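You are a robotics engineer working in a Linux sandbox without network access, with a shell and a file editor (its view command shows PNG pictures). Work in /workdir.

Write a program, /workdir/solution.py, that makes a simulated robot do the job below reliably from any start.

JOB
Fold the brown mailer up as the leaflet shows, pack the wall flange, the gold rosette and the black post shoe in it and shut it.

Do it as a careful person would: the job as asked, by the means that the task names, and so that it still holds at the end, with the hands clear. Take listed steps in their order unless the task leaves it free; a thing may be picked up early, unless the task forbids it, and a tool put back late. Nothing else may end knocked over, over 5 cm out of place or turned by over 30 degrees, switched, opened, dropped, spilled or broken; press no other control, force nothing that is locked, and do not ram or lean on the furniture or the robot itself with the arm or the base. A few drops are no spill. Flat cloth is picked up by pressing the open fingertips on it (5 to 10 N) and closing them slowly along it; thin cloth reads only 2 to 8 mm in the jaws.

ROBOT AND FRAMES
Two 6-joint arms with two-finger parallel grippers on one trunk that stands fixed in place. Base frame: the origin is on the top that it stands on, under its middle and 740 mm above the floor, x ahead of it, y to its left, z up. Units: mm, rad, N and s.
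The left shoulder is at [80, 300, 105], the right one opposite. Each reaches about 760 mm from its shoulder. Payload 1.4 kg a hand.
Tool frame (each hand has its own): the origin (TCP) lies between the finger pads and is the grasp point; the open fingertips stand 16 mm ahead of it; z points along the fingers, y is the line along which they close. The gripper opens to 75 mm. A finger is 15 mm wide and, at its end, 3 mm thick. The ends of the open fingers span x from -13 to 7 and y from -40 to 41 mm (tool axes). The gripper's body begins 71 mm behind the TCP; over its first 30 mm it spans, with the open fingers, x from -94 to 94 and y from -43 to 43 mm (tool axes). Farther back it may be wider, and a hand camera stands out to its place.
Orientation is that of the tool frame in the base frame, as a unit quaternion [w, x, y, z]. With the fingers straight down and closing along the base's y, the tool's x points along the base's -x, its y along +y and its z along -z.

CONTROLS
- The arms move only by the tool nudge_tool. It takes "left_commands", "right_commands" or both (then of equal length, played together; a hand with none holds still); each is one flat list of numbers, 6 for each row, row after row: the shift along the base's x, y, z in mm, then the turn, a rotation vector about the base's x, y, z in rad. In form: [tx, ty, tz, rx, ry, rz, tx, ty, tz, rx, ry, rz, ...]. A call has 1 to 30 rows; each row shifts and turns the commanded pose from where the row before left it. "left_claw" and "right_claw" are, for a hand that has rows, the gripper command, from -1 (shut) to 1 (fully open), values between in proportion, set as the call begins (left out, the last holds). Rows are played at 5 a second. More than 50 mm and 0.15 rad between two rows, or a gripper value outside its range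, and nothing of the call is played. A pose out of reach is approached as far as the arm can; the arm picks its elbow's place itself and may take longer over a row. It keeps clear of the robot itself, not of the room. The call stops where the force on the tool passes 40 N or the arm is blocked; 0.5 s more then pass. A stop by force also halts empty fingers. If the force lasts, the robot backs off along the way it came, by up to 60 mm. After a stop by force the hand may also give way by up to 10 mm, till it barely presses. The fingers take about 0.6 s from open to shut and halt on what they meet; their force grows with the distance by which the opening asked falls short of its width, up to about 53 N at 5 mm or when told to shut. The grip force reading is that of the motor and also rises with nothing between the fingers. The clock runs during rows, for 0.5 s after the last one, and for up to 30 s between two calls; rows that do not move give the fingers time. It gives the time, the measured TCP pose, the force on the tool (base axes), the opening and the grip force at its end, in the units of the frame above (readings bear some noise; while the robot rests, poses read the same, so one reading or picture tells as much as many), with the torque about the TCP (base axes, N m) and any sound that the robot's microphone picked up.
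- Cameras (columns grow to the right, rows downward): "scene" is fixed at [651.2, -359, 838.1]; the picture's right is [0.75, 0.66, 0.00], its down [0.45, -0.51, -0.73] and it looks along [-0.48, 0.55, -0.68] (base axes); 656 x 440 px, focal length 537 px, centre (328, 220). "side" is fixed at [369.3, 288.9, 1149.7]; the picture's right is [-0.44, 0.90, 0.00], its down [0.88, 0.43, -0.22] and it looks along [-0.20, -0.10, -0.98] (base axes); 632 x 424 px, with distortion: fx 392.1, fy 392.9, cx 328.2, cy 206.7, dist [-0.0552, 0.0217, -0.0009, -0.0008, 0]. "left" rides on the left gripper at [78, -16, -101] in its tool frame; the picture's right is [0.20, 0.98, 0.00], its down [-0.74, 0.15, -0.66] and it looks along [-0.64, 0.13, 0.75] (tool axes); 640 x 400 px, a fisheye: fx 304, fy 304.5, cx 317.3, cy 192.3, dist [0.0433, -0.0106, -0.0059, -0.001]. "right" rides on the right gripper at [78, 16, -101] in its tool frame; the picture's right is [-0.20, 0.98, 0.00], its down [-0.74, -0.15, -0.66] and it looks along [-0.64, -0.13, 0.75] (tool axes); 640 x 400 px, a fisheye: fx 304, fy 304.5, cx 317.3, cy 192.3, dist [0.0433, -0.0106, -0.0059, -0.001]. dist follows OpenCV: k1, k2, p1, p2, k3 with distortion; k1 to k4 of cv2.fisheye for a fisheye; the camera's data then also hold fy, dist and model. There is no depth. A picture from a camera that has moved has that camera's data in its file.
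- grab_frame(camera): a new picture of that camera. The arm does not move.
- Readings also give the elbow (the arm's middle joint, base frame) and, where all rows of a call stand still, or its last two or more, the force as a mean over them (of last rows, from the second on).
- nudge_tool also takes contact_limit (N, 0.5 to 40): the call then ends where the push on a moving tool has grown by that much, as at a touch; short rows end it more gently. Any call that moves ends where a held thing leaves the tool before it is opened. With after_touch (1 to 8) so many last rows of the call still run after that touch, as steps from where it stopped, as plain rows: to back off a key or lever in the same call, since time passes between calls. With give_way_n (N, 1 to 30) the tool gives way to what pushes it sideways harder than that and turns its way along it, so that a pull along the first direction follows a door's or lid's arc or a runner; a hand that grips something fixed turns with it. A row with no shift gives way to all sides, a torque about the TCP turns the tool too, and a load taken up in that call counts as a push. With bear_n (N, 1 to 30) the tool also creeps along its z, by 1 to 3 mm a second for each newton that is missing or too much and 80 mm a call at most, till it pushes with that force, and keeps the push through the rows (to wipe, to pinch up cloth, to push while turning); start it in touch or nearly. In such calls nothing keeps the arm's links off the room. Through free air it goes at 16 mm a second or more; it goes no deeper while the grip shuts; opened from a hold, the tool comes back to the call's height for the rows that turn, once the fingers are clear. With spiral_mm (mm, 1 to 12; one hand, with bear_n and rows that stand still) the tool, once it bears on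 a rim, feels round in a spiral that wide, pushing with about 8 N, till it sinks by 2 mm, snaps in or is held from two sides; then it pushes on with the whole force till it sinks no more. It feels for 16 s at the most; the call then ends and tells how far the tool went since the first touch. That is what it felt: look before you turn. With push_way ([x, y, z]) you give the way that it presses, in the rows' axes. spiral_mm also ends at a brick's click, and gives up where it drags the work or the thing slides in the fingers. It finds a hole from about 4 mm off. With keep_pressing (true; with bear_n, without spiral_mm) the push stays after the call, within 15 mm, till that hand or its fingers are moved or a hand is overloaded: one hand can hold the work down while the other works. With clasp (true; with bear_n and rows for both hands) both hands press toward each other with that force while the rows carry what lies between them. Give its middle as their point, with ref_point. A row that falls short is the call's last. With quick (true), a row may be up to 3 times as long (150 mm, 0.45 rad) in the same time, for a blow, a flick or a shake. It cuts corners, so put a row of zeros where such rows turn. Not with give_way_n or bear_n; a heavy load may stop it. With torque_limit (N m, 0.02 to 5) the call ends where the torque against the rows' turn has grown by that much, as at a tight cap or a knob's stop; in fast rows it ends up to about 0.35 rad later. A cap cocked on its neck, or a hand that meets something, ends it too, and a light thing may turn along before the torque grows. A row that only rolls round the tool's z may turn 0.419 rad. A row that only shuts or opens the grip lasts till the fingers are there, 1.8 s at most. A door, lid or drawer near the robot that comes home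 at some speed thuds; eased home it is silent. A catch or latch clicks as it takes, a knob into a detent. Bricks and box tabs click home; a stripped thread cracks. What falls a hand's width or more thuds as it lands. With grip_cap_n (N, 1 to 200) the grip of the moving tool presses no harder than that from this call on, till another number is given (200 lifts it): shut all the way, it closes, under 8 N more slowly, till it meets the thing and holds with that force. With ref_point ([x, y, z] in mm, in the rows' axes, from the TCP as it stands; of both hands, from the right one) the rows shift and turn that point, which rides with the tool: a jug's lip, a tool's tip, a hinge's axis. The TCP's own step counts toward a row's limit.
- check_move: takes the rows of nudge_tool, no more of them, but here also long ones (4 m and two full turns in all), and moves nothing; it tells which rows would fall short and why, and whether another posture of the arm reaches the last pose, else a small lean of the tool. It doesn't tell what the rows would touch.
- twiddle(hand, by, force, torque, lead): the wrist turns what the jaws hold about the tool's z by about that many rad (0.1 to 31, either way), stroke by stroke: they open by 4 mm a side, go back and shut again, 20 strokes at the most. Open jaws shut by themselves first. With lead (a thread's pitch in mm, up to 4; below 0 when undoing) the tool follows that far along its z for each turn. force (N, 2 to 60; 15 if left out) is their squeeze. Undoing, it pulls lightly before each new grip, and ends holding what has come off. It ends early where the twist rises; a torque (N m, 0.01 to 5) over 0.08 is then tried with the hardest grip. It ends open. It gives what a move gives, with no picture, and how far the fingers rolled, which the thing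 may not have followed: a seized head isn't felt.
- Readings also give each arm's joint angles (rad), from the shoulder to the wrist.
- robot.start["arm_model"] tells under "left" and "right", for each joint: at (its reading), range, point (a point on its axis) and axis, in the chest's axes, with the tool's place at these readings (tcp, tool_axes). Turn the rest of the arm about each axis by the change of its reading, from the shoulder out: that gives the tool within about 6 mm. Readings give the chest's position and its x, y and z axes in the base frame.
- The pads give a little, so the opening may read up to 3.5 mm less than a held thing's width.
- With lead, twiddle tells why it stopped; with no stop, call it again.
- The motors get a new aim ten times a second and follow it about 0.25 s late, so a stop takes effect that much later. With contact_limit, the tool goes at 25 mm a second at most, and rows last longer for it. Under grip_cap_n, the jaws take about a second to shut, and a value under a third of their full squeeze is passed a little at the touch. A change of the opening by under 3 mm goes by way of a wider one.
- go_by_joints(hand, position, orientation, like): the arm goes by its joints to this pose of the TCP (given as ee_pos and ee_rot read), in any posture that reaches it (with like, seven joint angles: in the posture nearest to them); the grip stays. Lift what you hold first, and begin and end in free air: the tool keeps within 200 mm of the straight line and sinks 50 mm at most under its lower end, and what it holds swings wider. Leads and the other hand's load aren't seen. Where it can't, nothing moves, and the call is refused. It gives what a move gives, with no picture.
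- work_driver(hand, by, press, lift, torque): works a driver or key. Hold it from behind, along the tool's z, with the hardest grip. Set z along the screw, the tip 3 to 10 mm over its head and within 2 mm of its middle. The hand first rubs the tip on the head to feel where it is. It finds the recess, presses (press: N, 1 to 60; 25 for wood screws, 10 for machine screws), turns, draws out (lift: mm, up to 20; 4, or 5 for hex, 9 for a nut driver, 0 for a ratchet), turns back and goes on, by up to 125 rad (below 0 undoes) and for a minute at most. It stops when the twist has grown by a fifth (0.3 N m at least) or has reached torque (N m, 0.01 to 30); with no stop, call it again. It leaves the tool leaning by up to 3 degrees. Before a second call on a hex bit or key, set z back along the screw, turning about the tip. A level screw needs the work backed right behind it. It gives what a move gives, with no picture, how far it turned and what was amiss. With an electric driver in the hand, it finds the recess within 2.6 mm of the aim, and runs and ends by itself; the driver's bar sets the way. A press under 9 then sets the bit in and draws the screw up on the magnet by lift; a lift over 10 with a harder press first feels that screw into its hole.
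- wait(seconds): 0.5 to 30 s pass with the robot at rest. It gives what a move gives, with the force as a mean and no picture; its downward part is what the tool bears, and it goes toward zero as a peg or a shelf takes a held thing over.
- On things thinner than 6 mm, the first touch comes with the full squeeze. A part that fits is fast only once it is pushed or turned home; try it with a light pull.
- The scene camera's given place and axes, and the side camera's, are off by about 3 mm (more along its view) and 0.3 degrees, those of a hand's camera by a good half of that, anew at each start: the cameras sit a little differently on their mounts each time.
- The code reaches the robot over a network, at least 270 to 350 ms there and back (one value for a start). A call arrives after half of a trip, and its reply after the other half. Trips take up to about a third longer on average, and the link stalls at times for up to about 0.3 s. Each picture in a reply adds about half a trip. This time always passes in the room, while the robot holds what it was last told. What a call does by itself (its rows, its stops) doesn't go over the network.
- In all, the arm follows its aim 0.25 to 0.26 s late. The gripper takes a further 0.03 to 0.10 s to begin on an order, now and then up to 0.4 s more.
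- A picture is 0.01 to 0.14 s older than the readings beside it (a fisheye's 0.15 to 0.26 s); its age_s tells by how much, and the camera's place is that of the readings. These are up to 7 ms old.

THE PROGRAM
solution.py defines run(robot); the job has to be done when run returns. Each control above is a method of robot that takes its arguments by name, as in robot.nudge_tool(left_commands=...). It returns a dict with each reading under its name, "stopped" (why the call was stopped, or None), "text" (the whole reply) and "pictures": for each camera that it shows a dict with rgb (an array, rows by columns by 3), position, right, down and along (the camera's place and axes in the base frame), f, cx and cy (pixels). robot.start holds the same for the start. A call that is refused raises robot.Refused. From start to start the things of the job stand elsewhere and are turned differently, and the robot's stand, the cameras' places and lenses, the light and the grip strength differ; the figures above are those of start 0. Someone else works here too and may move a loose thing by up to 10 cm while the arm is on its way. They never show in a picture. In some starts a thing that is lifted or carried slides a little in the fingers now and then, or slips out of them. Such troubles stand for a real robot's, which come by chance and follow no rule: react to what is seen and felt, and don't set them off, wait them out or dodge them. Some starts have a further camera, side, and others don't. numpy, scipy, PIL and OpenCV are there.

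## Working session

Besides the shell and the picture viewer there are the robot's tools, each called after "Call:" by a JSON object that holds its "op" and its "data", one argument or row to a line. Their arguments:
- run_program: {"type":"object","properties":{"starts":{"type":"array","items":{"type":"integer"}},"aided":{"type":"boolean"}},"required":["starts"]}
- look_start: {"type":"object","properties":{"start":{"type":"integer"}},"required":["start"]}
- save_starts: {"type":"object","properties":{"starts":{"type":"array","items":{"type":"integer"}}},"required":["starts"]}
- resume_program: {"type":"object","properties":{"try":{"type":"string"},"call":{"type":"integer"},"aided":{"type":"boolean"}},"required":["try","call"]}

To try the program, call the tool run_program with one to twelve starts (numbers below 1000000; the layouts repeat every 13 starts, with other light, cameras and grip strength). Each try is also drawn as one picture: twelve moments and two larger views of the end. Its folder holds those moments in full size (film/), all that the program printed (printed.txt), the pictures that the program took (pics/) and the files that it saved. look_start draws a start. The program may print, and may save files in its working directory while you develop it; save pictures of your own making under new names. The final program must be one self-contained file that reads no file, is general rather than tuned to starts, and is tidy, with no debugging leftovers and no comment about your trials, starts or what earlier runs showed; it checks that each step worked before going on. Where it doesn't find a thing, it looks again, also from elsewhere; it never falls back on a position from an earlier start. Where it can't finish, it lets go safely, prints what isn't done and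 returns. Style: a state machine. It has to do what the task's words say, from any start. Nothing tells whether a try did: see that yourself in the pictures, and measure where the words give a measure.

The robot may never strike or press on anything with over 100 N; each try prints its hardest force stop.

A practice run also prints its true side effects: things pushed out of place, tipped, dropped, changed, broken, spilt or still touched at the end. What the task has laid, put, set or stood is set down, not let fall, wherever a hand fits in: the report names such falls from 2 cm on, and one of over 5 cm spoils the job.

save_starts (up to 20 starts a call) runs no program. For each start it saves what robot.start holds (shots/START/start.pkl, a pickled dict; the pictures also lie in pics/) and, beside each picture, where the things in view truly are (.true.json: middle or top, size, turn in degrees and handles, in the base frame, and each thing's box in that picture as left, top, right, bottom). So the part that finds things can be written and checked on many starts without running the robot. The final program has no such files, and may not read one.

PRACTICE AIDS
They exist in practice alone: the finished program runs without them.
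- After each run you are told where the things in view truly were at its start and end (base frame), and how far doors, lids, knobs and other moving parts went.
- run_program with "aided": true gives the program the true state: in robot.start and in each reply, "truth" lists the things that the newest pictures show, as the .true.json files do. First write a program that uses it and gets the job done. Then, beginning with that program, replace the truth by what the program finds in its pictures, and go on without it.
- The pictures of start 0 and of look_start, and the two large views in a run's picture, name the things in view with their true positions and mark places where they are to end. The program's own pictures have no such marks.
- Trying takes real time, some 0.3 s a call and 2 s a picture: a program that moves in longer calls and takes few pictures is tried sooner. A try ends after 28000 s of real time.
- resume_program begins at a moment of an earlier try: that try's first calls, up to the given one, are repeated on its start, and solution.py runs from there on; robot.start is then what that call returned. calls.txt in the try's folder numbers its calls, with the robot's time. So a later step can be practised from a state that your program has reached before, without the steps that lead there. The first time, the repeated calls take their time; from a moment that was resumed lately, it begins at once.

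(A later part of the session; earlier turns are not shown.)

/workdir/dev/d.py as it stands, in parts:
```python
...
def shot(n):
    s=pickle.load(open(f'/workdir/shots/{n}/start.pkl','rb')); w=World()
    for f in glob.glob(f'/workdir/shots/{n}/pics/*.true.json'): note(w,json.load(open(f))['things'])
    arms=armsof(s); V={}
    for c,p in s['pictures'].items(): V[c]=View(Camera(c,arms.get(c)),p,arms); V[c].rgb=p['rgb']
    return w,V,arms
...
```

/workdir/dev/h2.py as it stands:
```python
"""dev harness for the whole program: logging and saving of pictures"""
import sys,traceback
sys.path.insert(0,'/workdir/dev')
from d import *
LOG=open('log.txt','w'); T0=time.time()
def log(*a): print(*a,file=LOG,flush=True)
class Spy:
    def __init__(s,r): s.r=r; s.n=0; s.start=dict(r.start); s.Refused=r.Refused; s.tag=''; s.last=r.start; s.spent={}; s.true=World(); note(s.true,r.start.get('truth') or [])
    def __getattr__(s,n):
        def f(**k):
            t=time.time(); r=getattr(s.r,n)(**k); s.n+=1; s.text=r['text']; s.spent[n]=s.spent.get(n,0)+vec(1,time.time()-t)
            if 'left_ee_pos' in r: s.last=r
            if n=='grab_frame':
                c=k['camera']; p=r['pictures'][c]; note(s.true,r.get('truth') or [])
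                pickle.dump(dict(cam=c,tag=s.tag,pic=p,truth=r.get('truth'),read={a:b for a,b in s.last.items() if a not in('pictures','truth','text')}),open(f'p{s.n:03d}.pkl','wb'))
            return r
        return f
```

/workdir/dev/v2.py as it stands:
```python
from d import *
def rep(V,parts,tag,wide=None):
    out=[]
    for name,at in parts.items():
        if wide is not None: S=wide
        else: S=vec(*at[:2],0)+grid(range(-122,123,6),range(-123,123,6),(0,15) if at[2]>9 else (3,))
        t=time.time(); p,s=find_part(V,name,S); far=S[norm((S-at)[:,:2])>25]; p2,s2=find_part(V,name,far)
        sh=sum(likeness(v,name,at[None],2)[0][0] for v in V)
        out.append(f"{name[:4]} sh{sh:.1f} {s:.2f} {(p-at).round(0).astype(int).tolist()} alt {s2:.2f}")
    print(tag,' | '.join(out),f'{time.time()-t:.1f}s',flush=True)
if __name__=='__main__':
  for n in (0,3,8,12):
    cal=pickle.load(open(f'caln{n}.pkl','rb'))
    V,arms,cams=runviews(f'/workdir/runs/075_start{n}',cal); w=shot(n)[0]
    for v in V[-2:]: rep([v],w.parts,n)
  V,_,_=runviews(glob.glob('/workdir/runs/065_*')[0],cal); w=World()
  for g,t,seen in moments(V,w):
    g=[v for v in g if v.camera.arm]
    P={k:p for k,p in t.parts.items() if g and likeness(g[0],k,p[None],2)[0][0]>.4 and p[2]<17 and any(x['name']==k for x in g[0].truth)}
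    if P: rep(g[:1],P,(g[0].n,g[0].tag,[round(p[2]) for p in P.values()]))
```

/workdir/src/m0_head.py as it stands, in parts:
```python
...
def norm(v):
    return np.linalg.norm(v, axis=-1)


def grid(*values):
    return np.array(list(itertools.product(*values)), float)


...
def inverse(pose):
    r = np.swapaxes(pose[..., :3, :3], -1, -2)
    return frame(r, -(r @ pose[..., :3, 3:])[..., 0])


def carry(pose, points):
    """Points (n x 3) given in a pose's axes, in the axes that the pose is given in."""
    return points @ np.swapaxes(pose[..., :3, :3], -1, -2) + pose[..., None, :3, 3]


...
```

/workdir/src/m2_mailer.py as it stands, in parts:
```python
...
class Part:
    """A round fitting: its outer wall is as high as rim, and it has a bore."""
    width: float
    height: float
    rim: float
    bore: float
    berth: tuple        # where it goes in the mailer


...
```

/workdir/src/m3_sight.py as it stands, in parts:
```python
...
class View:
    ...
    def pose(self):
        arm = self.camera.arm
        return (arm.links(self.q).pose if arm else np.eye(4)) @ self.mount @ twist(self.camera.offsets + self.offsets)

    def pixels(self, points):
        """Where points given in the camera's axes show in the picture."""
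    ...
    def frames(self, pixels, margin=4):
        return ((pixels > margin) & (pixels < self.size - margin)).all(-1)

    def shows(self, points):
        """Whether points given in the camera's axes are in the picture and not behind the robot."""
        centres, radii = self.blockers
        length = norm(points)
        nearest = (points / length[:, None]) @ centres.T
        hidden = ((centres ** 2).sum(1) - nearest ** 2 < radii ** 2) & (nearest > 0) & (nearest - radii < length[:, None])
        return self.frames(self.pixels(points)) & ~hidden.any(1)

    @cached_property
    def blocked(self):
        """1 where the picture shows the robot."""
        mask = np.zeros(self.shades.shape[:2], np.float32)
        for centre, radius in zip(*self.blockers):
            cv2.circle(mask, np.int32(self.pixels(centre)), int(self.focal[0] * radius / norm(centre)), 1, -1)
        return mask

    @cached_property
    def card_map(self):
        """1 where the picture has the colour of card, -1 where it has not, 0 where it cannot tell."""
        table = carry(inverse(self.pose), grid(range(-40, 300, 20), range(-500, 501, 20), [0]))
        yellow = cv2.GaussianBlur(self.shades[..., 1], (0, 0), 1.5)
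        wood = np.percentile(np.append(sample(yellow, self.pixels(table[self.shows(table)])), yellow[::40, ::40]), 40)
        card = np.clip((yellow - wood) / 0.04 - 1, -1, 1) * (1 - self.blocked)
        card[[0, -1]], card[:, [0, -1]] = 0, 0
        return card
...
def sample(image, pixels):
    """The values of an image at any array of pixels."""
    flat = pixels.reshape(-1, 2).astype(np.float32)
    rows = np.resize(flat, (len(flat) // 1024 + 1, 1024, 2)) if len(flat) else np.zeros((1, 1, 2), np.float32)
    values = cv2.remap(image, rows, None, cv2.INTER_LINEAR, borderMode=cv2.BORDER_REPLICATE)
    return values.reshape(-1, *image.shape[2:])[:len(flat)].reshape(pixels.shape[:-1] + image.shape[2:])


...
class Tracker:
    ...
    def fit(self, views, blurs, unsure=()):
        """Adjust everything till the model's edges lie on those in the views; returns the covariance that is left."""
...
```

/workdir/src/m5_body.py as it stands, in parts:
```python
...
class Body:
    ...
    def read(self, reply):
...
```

View /workdir/v/a.png

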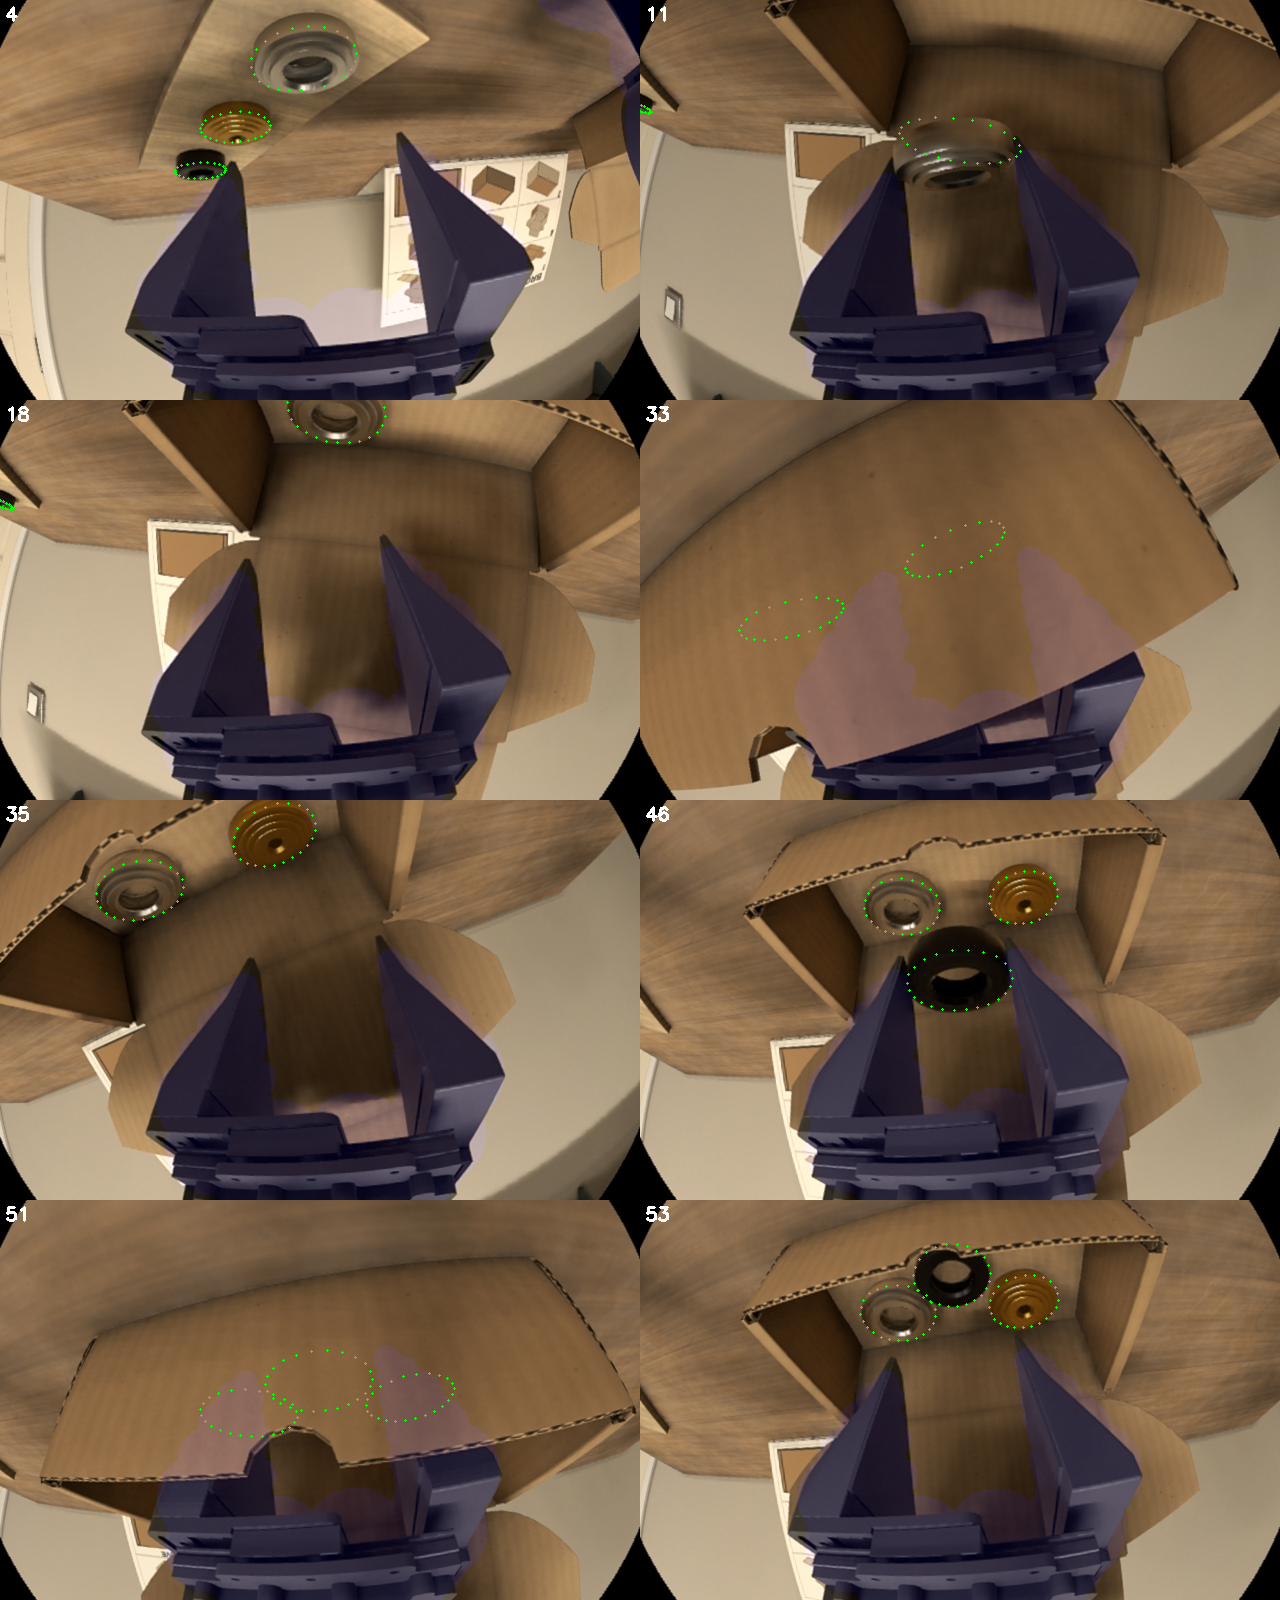

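```bash
cd /workdir; cat > src/m3b_parts.py <<'E'


RING = np.stack([cos(np.arange(0, 360, 15)), sin(np.arange(0, 360, 15)), np.zeros(24)], 1)


def likeness(view, name, spots, slack):
    """For a part at each spot: how much of it the view would show, how round the picture is there and how well its colour fits."""
    part, seen = PARTS[name], inverse(view.pose)
    eye = view.pose[:3, 3] - spots
    gap = np.maximum(slack, 1.5 * norm(eye) / view.focal[0])[:, None, None]

    def circle(radius, height):
        return view.pixels(carry(seen, spots[:, None] + radius * RING + height * EZ).astype(np.float32))

    def roundness(pixels):
        x, y = np.moveaxis(np.roll(pixels, 1, 1) - np.roll(pixels, -1, 1), -1, 0)
        grain = sample(view.grain, pixels)
        return ((y * y - x * x) * grain[..., 0] - 2 * x * y * grain[..., 1]) / (x * x + y * y + 1e-6)

    far = (eye @ RING.T < part.width / 2)[..., None]
    inside, outside = (circle(part.width / 2 + side * gap, far * part.rim) for side in (-1, 1))
    light, yellow, warm = np.moveaxis(sample(view.shades, inside) - sample(view.shades, outside), -1, 0)
    gold, black = np.tanh((yellow + warm) / 0.7), np.tanh(-light / 0.8)
    tint = {ROSETTE: gold, SHOE: 1.3 * black - np.abs(gold) * (gold > 0), FLANGE: 0.7 + 0.3 * np.tanh((np.abs(light) - warm) / 0.25)
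            - np.maximum(gold, 0) - 3 * np.maximum(black - 0.7, 0)}[name]
    rounds = np.mean([roundness(circle(radius, height)) for radius, height in part.circles], 0)
    shown = view.frames(inside) & (sample(view.blocked, inside) == 0)
    return shown.mean(1), (rounds * shown).mean(1), (tint * shown).mean(1)


def find_part(views, name, spots):
    """The best fit of a part near any of these spots, and how good it is (from 0 to 1)."""
    def rate(spots, slack):
        shown, rounds, tint = np.sum([np.concatenate([likeness(view, name, batch, slack) for batch in np.array_split(spots, len(spots) // 3000 + 1)], 1)
                                      for view in views], 0)
        return np.maximum(rounds, 0) * np.maximum(tint, 0) / np.maximum(shown + 0.1, 0.8) ** 2

    scores, found = rate(spots, 5), []
    for _ in range(3):
        spot = spots[scores.argmax()]
        scores[norm(spots - spot) < 14] = -1
        for step, slack in ((2, 3), (0.7, 2)):
            near = spot + step * grid(range(-3, 4), range(-3, 4), [0])
            fits = rate(near, slack)
            spot = near[fits.argmax()]
        found.append((spot, np.sqrt(fits.max())))
    return max(found, key=lambda fit: fit[1])
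E
python3 - <<'E'
s=open('/workdir/src/m3_sight.py').read()
s=s.replace('''    @cached_property
    def card_map(self):''','''    @cached_property
    def grain(self):
        """The way that the brightness changes at each pixel, as the cosine and sine of twice its angle; shorter where it is faint."""
        x, y = (cv2.Sobel(self.shades[..., 0], -1, *order) / 8 for order in ((1, 0), (0, 1)))
        tensor = cv2.GaussianBlur(np.dstack([x * x - y * y, 2 * x * y, x * x + y * y]), (0, 0), 1.0)
        return tensor[..., :2] / (tensor[..., 2:] + 0.025 ** 2)

    @cached_property
    def card_map(self):''')
open('/workdir/src/m3_sight.py','w').write(s)
s=open('/workdir/src/m2_mailer.py').read()
a=s.index('    """A round fitting'); b=s.index('BOARD =')
s=s[:a]+'''    """A round fitting whose outer wall is as high as rim."""
    width: float
    height: float
    rim: float
    circles: list       # the radius and height of its round edges
    berth: tuple        # where it goes in the mailer


FLANGE, ROSETTE, SHOE = "wall flange", "gold rosette", "black post shoe"
PARTS = {FLANGE: Part(54, 17, 10, [(27, 8), (21, 13), (12.5, 17)], (43, 21)),
         ROSETTE: Part(50, 17, 8, [(25, 6), (20, 9), (14, 12)], (-44, 22)),
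         SHOE: Part(48, 16, 14, [(24, 14), (24, 3), (12, 16)], (0, -15))}
'''+s[b:]
open('/workdir/src/m2_mailer.py','w').write(s)
E
cd dev; sed -i 's/(0,15) if at\[2\]>9 else (3,)/(15,) if at[2]>9 else (3,)/; s/and p\[2\]<17 and/and p[2]<17 and g[0].tag!="p" and/' v2.py; python3 v2.py
cat > v4.py <<'E'
from v2 import *
W=grid(range(-60,421,6),range(-760,761,6),[15])
for n in range(13):
    w,V,arms=shot(n); rep([V['scene'],V['side']],w.parts,n,W)
for n in range(13,26):
    w,V,arms=shot(n); rep([V['scene']],w.parts,n,W)
E
python3 v4.py
```

```text
0 wall sh0.3 0.42 [46, -122, 0] alt 0.42 | gold sh1.0 0.62 [-1, -1, 0] alt 0.11 | blac sh1.0 0.77 [-2, -2, 0] alt 0.13 0.1s
0 wall sh1.0 0.74 [1, 0, 0] alt 0.38 | gold sh1.0 0.64 [-2, -2, 0] alt 0.12 | blac sh0.9 0.81 [0, -3, 0] alt 0.21 0.1s
3 wall sh0.5 0.53 [-3, 6, 0] alt 0.48 | gold sh1.0 0.63 [1, 2, 0] alt 0.11 | blac sh1.0 0.74 [1, 2, 0] alt 0.16 0.1s
3 wall sh0.8 0.70 [-1, 2, 0] alt 0.38 | gold sh1.0 0.64 [2, -1, 0] alt 0.17 | blac sh0.7 0.69 [0, 2, 0] alt 0.32 0.1s
8 wall sh1.0 0.69 [6, 4, 0] alt 0.40 | gold sh1.0 0.64 [7, 2, 0] alt 0.10 | blac sh1.0 0.69 [5, 5, 0] alt 0.15 0.1s
8 wall sh0.5 0.49 [-2, 0, 0] alt 0.50 | gold sh1.0 0.70 [1, 1, 0] alt 0.13 | blac sh0.7 0.65 [-1, 3, 0] alt 0.29 0.1s
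12 wall sh0.5 0.47 [1, -2, 0] alt 0.36 | gold sh1.0 0.68 [1, 1, 0] alt 0.12 | blac sh1.0 0.83 [-1, 2, 0] alt 0.27 0.1s
12 wall sh1.0 0.73 [-1, 1, 0] alt 0.36 | gold sh1.0 0.70 [1, 1, 0] alt 0.13 | blac sh1.0 0.76 [-1, 0, 0] alt 0.14 0.1s
(4, 'c', [15, 15, 15]) wall sh1.0 0.70 [5, 2, 0] alt 0.51 | gold sh1.0 0.50 [10, 0, 0] alt 0.22 | blac sh1.0 0.55 [7, -1, 0] alt 0.22 0.1s
(11, 'c', [15]) blac sh0.4 0.27 [-5, 10, 0] alt 0.20 0.1s
(18, 'f', [3, 15]) wall sh0.5 0.52 [3, -2, 0] alt 0.42 | blac sh0.5 0.32 [-2, 7, 0] alt 0.21 0.1s
(22, 'c', [15, 15]) gold sh1.0 0.64 [-2, -5, 0] alt 0.15 | blac sh1.0 0.67 [-1, -1, 0] alt 0.19 0.1s
(28, 'c', [3]) wall sh1.0 0.64 [-3, 1, 0] alt 0.42 0.1s
(35, 'f', [3, 3]) wall sh1.0 0.64 [-5, 3, 0] alt 0.44 | gold sh0.8 0.65 [3, -2, 0] alt 0.17 0.1s
(40, 'c', [15]) blac sh1.0 0.74 [-1, 0, 0] alt 0.14 0.1s
(46, 'c', [3, 3]) wall sh1.0 0.66 [-5, 2, 0] alt 0.55 | gold sh1.0 0.68 [3, 0, 0] alt 0.27 0.1s
(53, 'f', [3, 3, 3]) wall sh1.0 0.60 [-5, 2, 0] alt 0.58 | gold sh1.0 0.68 [4, 0, 0] alt 0.18 | blac sh1.0 0.55 [-2, 0, 0] alt 0.17 0.1s
0 wall sh2.0 0.70 [-4, -2, 0] alt 0.69 | gold sh2.0 0.51 [-3, -5, 0] alt 0.19 | blac sh1.7 0.72 [-3, -6, 0] alt 0.38 1.4s
1 wall sh1.0 0.66 [-10, -1, 0] alt 0.60 | gold sh1.0 0.63 [-8, 2, 0] alt 0.50 | blac sh1.3 0.72 [-5, -5, 0] alt 0.51 1.5s
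2 wall sh2.0 0.71 [-4, -2, 0] alt 0.65 | gold sh2.0 0.63 [-7, -4, 0] alt 0.28 | blac sh2.0 0.73 [-6, -4, 0] alt 0.45 1.4s
3 wall sh1.4 0.67 [-2, -2, 0] alt 0.66 | gold sh1.3 0.63 [-4, 3, 0] alt 0.19 | blac sh1.5 0.77 [1, -1, 0] alt 0.41 1.5s
4 wall sh2.0 0.66 [105, 148, 0] alt 0.66 | gold sh2.0 0.57 [7, 1, 0] alt 0.35 | blac sh2.0 0.75 [7, 1, 0] alt 0.34 1.5s
5 wall sh2.0 0.74 [127, -107, 0] alt 0.74 | gold sh2.0 0.59 [-4, -3, 0] alt 0.17 | blac sh1.5 0.83 [-2, -2, 0] alt 0.38 1.5s
6 wall sh2.0 0.71 [3, -2, 0] alt 0.65 | gold sh2.0 0.56 [4, -3, 0] alt 0.19 | blac sh2.0 0.65 [4, -3, 0] alt 0.45 1.4s
7 wall sh0.6 0.65 [-2, -1, 0] alt 0.65 | gold sh1.3 0.64 [0, 3, 0] alt 0.36 | blac sh2.0 0.71 [0, 4, 0] alt 0.44 1.4s
8 wall sh2.0 0.83 [37, 165, 0] alt 0.83 | gold sh1.9 0.57 [7, 0, 0] alt 0.45 | blac sh1.0 0.84 [6, 1, 0] alt 0.42 1.3s
9 wall sh2.0 0.68 [171, -19, 0] alt 0.68 | gold sh1.4 0.61 [1, 3, 0] alt 0.15 | blac sh1.8 0.72 [-1, 0, 0] alt 0.38 1.5s
10 wall sh1.6 0.70 [-21, -173, 0] alt 0.70 | gold sh2.0 0.59 [-2, 1, 0] alt 0.33 | blac sh2.0 0.81 [-2, -2, 0] alt 0.52 1.5s
11 wall sh1.6 0.82 [-72, 153, 0] alt 0.82 | gold sh1.6 0.62 [3, -1, 0] alt 0.16 | blac sh1.0 0.85 [-2, 1, 0] alt 0.40 1.6s
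12 wall sh0.4 0.64 [146, -84, 0] alt 0.64 | gold sh1.8 0.48 [6, 7, 0] alt 0.25 | blac sh2.0 0.55 [5, 9, 0] alt 0.44 1.4s
13 wall sh1.0 0.66 [8, -2, 0] alt 0.62 | gold sh1.0 0.60 [3, 3, 0] alt 0.44 | blac sh1.0 0.64 [6, -2, 0] alt 0.35 0.7s
14 wall sh1.0 0.68 [-15, 177, 0] alt 0.68 | gold sh1.0 0.64 [-9, 0, 0] alt 0.50 | blac sh1.0 0.69 [-6, 2, 0] alt 0.50 0.7s
15 wall sh1.0 0.71 [4, -4, 0] alt 0.69 | gold sh1.0 0.69 [1, -8, 0] alt 0.24 | blac sh1.0 0.74 [5, -7, 0] alt 0.46 0.6s
16 wall sh0.8 0.60 [5, -1, 0] alt 0.60 | gold sh1.0 0.58 [1, -3, 0] alt 0.46 | blac sh1.0 0.63 [4, -6, 0] alt 0.33 0.6s
17 wall sh0.3 0.61 [96, 142, 0] alt 0.61 | gold sh1.0 0.63 [-2, 8, 0] alt 0.30 | blac sh1.0 0.73 [-1, 5, 0] alt 0.43 0.7s
18 wall sh1.0 0.70 [134, -105, 0] alt 0.70 | gold sh1.0 0.70 [-4, -2, 0] alt 0.22 | blac sh1.0 0.79 [-2, 0, 0] alt 0.35 0.6s
19 wall sh1.0 0.64 [-5, -5, 0] alt 0.53 | gold sh0.5 0.57 [-10, 6, 0] alt 0.50 | blac sh0.0 0.50 [-90, 141, 0] alt 0.50 0.7s
20 wall sh1.0 0.67 [6, 2, 0] alt 0.62 | gold sh1.0 0.66 [10, 5, 0] alt 0.49 | blac sh1.0 0.75 [8, 1, 0] alt 0.53 0.6s
21 wall sh0.0 0.69 [29, 168, 0] alt 0.69 | gold sh0.7 0.61 [7, 5, 0] alt 0.19 | blac sh1.0 0.80 [3, 3, 0] alt 0.22 0.7s
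22 wall sh1.0 0.69 [171, -11, 0] alt 0.69 | gold sh1.0 0.66 [-5, -1, 0] alt 0.15 | blac sh1.0 0.79 [-2, 0, 0] alt 0.34 0.7s
23 wall sh1.0 0.70 [2, 3, 0] alt 0.65 | gold sh1.0 0.63 [0, -1, 0] alt 0.38 | blac sh1.0 0.70 [2, 4, 0] alt 0.53 0.6s
24 wall sh1.0 0.63 [-72, 143, 0] alt 0.63 | gold sh1.0 0.59 [2, 0, 0] alt 0.39 | blac sh0.5 0.55 [1, -3, 0] alt 0.31 0.7s
25 wall sh0.6 0.69 [144, -78, 0] alt 0.69 | gold sh1.0 0.55 [4, 9, 0] alt 0.36 | blac sh1.0 0.65 [0, 13, 0] alt 0.60 0.6s
```

```bash
cd /workdir; df -h . | tail -1; free -m; ls runs/075_start0 runs/075_start0/pics | head -50; head -5 runs/075_start0/calls.txt | cut -c1-200; du -sh runs; cat solution.py; cat runs/075_start0/pics/*side.json | head -30
```

```text
/dev/vda        252G  4.0G   78G   5% /
               total        used        free      shared  buff/cache   available
Mem:            3984         319        3649          13         243        3665
Swap:              0           0           0
runs/075_start0:
cal.pkl
calls.txt
film
film.png
log.txt
p001.pkl
p002.pkl
p005.pkl
p008.pkl
p011.pkl
p014.pkl
p017.pkl
p021.pkl
p024.pkl
p027.pkl
p030.pkl
p033.pkl
p037.pkl
p040.pkl
pics
printed.txt
solution.py

runs/075_start0/pics:
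000_left.json
000_left.png
000_right.json
000_right.png
000_scene.json
000_scene.png
000_side.json
000_side.png
001_scene.json
001_scene.png
002_side.json
002_side.png
006_left.json
006_left.png
010_left.json
010_left.png
014_left.json
014_left.png
017_left.json
017_left.png
021_left.json
021_left.png
026_right.json
026_right.png
030_right.json
1 0.3 s grab_frame
2 1.0 s grab_frame
3 6.8 s nudge_tool
4 8.1 s wait
5 8.6 s grab_frame
2.4G	runs
import sys; sys.path.insert(0,'/workdir/dev')
from h2 import *
def run(robot):
    robot=Spy(robot); log('t0',time.strftime('%X'),os.getpid())
    w=World(); b=Body(robot,w); e=Eyes(b,w)
    V=e.survey()
    log(w.place,robot.true.place,[f'{a:.0f}/{s:.2f}' for a,s in (support([v],w) for v in V)])
    for h in HANDS: log(h,np.degrees(b.arms[h].offsets[:6]),b.arms[h].offsets[6:],e.cameras[h].offsets)
    pickle.dump({h:b.arms[h].offsets for h in HANDS},open('cal.pkl','wb'))
    P=np.array(list(robot.true.parts.values()))
    if len(P):
        h=LEFT if P[0,1]>0 else RIGHT; robot.tag='parts'
        v=e.view_of(h,P); e.view_of(h,P,v)
    log('t1',time.strftime('%X'),robot.spent,robot.last['time_s'],time.process_time())
{"position": [369.3, 288.9, 1149.7], "right": [-0.437, 0.8995, 0.0], "down": [0.8771, 0.4262, -0.2216], "along": [-0.1993, -0.0968, -0.9751], "f": 392.1, "cx": 328.2, "cy": 206.7, "fy": 392.9, "dist": [-0.0552, 0.0217, -0.0009, -0.0008, 0], "model": "radial", "age_s": 0.106}{"position": [369.3, 288.9, 1149.7], "right": [-0.437, 0.8995, 0.0], "down": [0.8771, 0.4262, -0.2216], "along": [-0.1993, -0.0968, -0.9751], "f": 392.1, "cx": 328.2, "cy": 206.7, "fy": 392.9, "dist": [-0.0552, 0.0217, -0.0009, -0.0008, 0], "model": "radial", "age_s": 0.106}
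```

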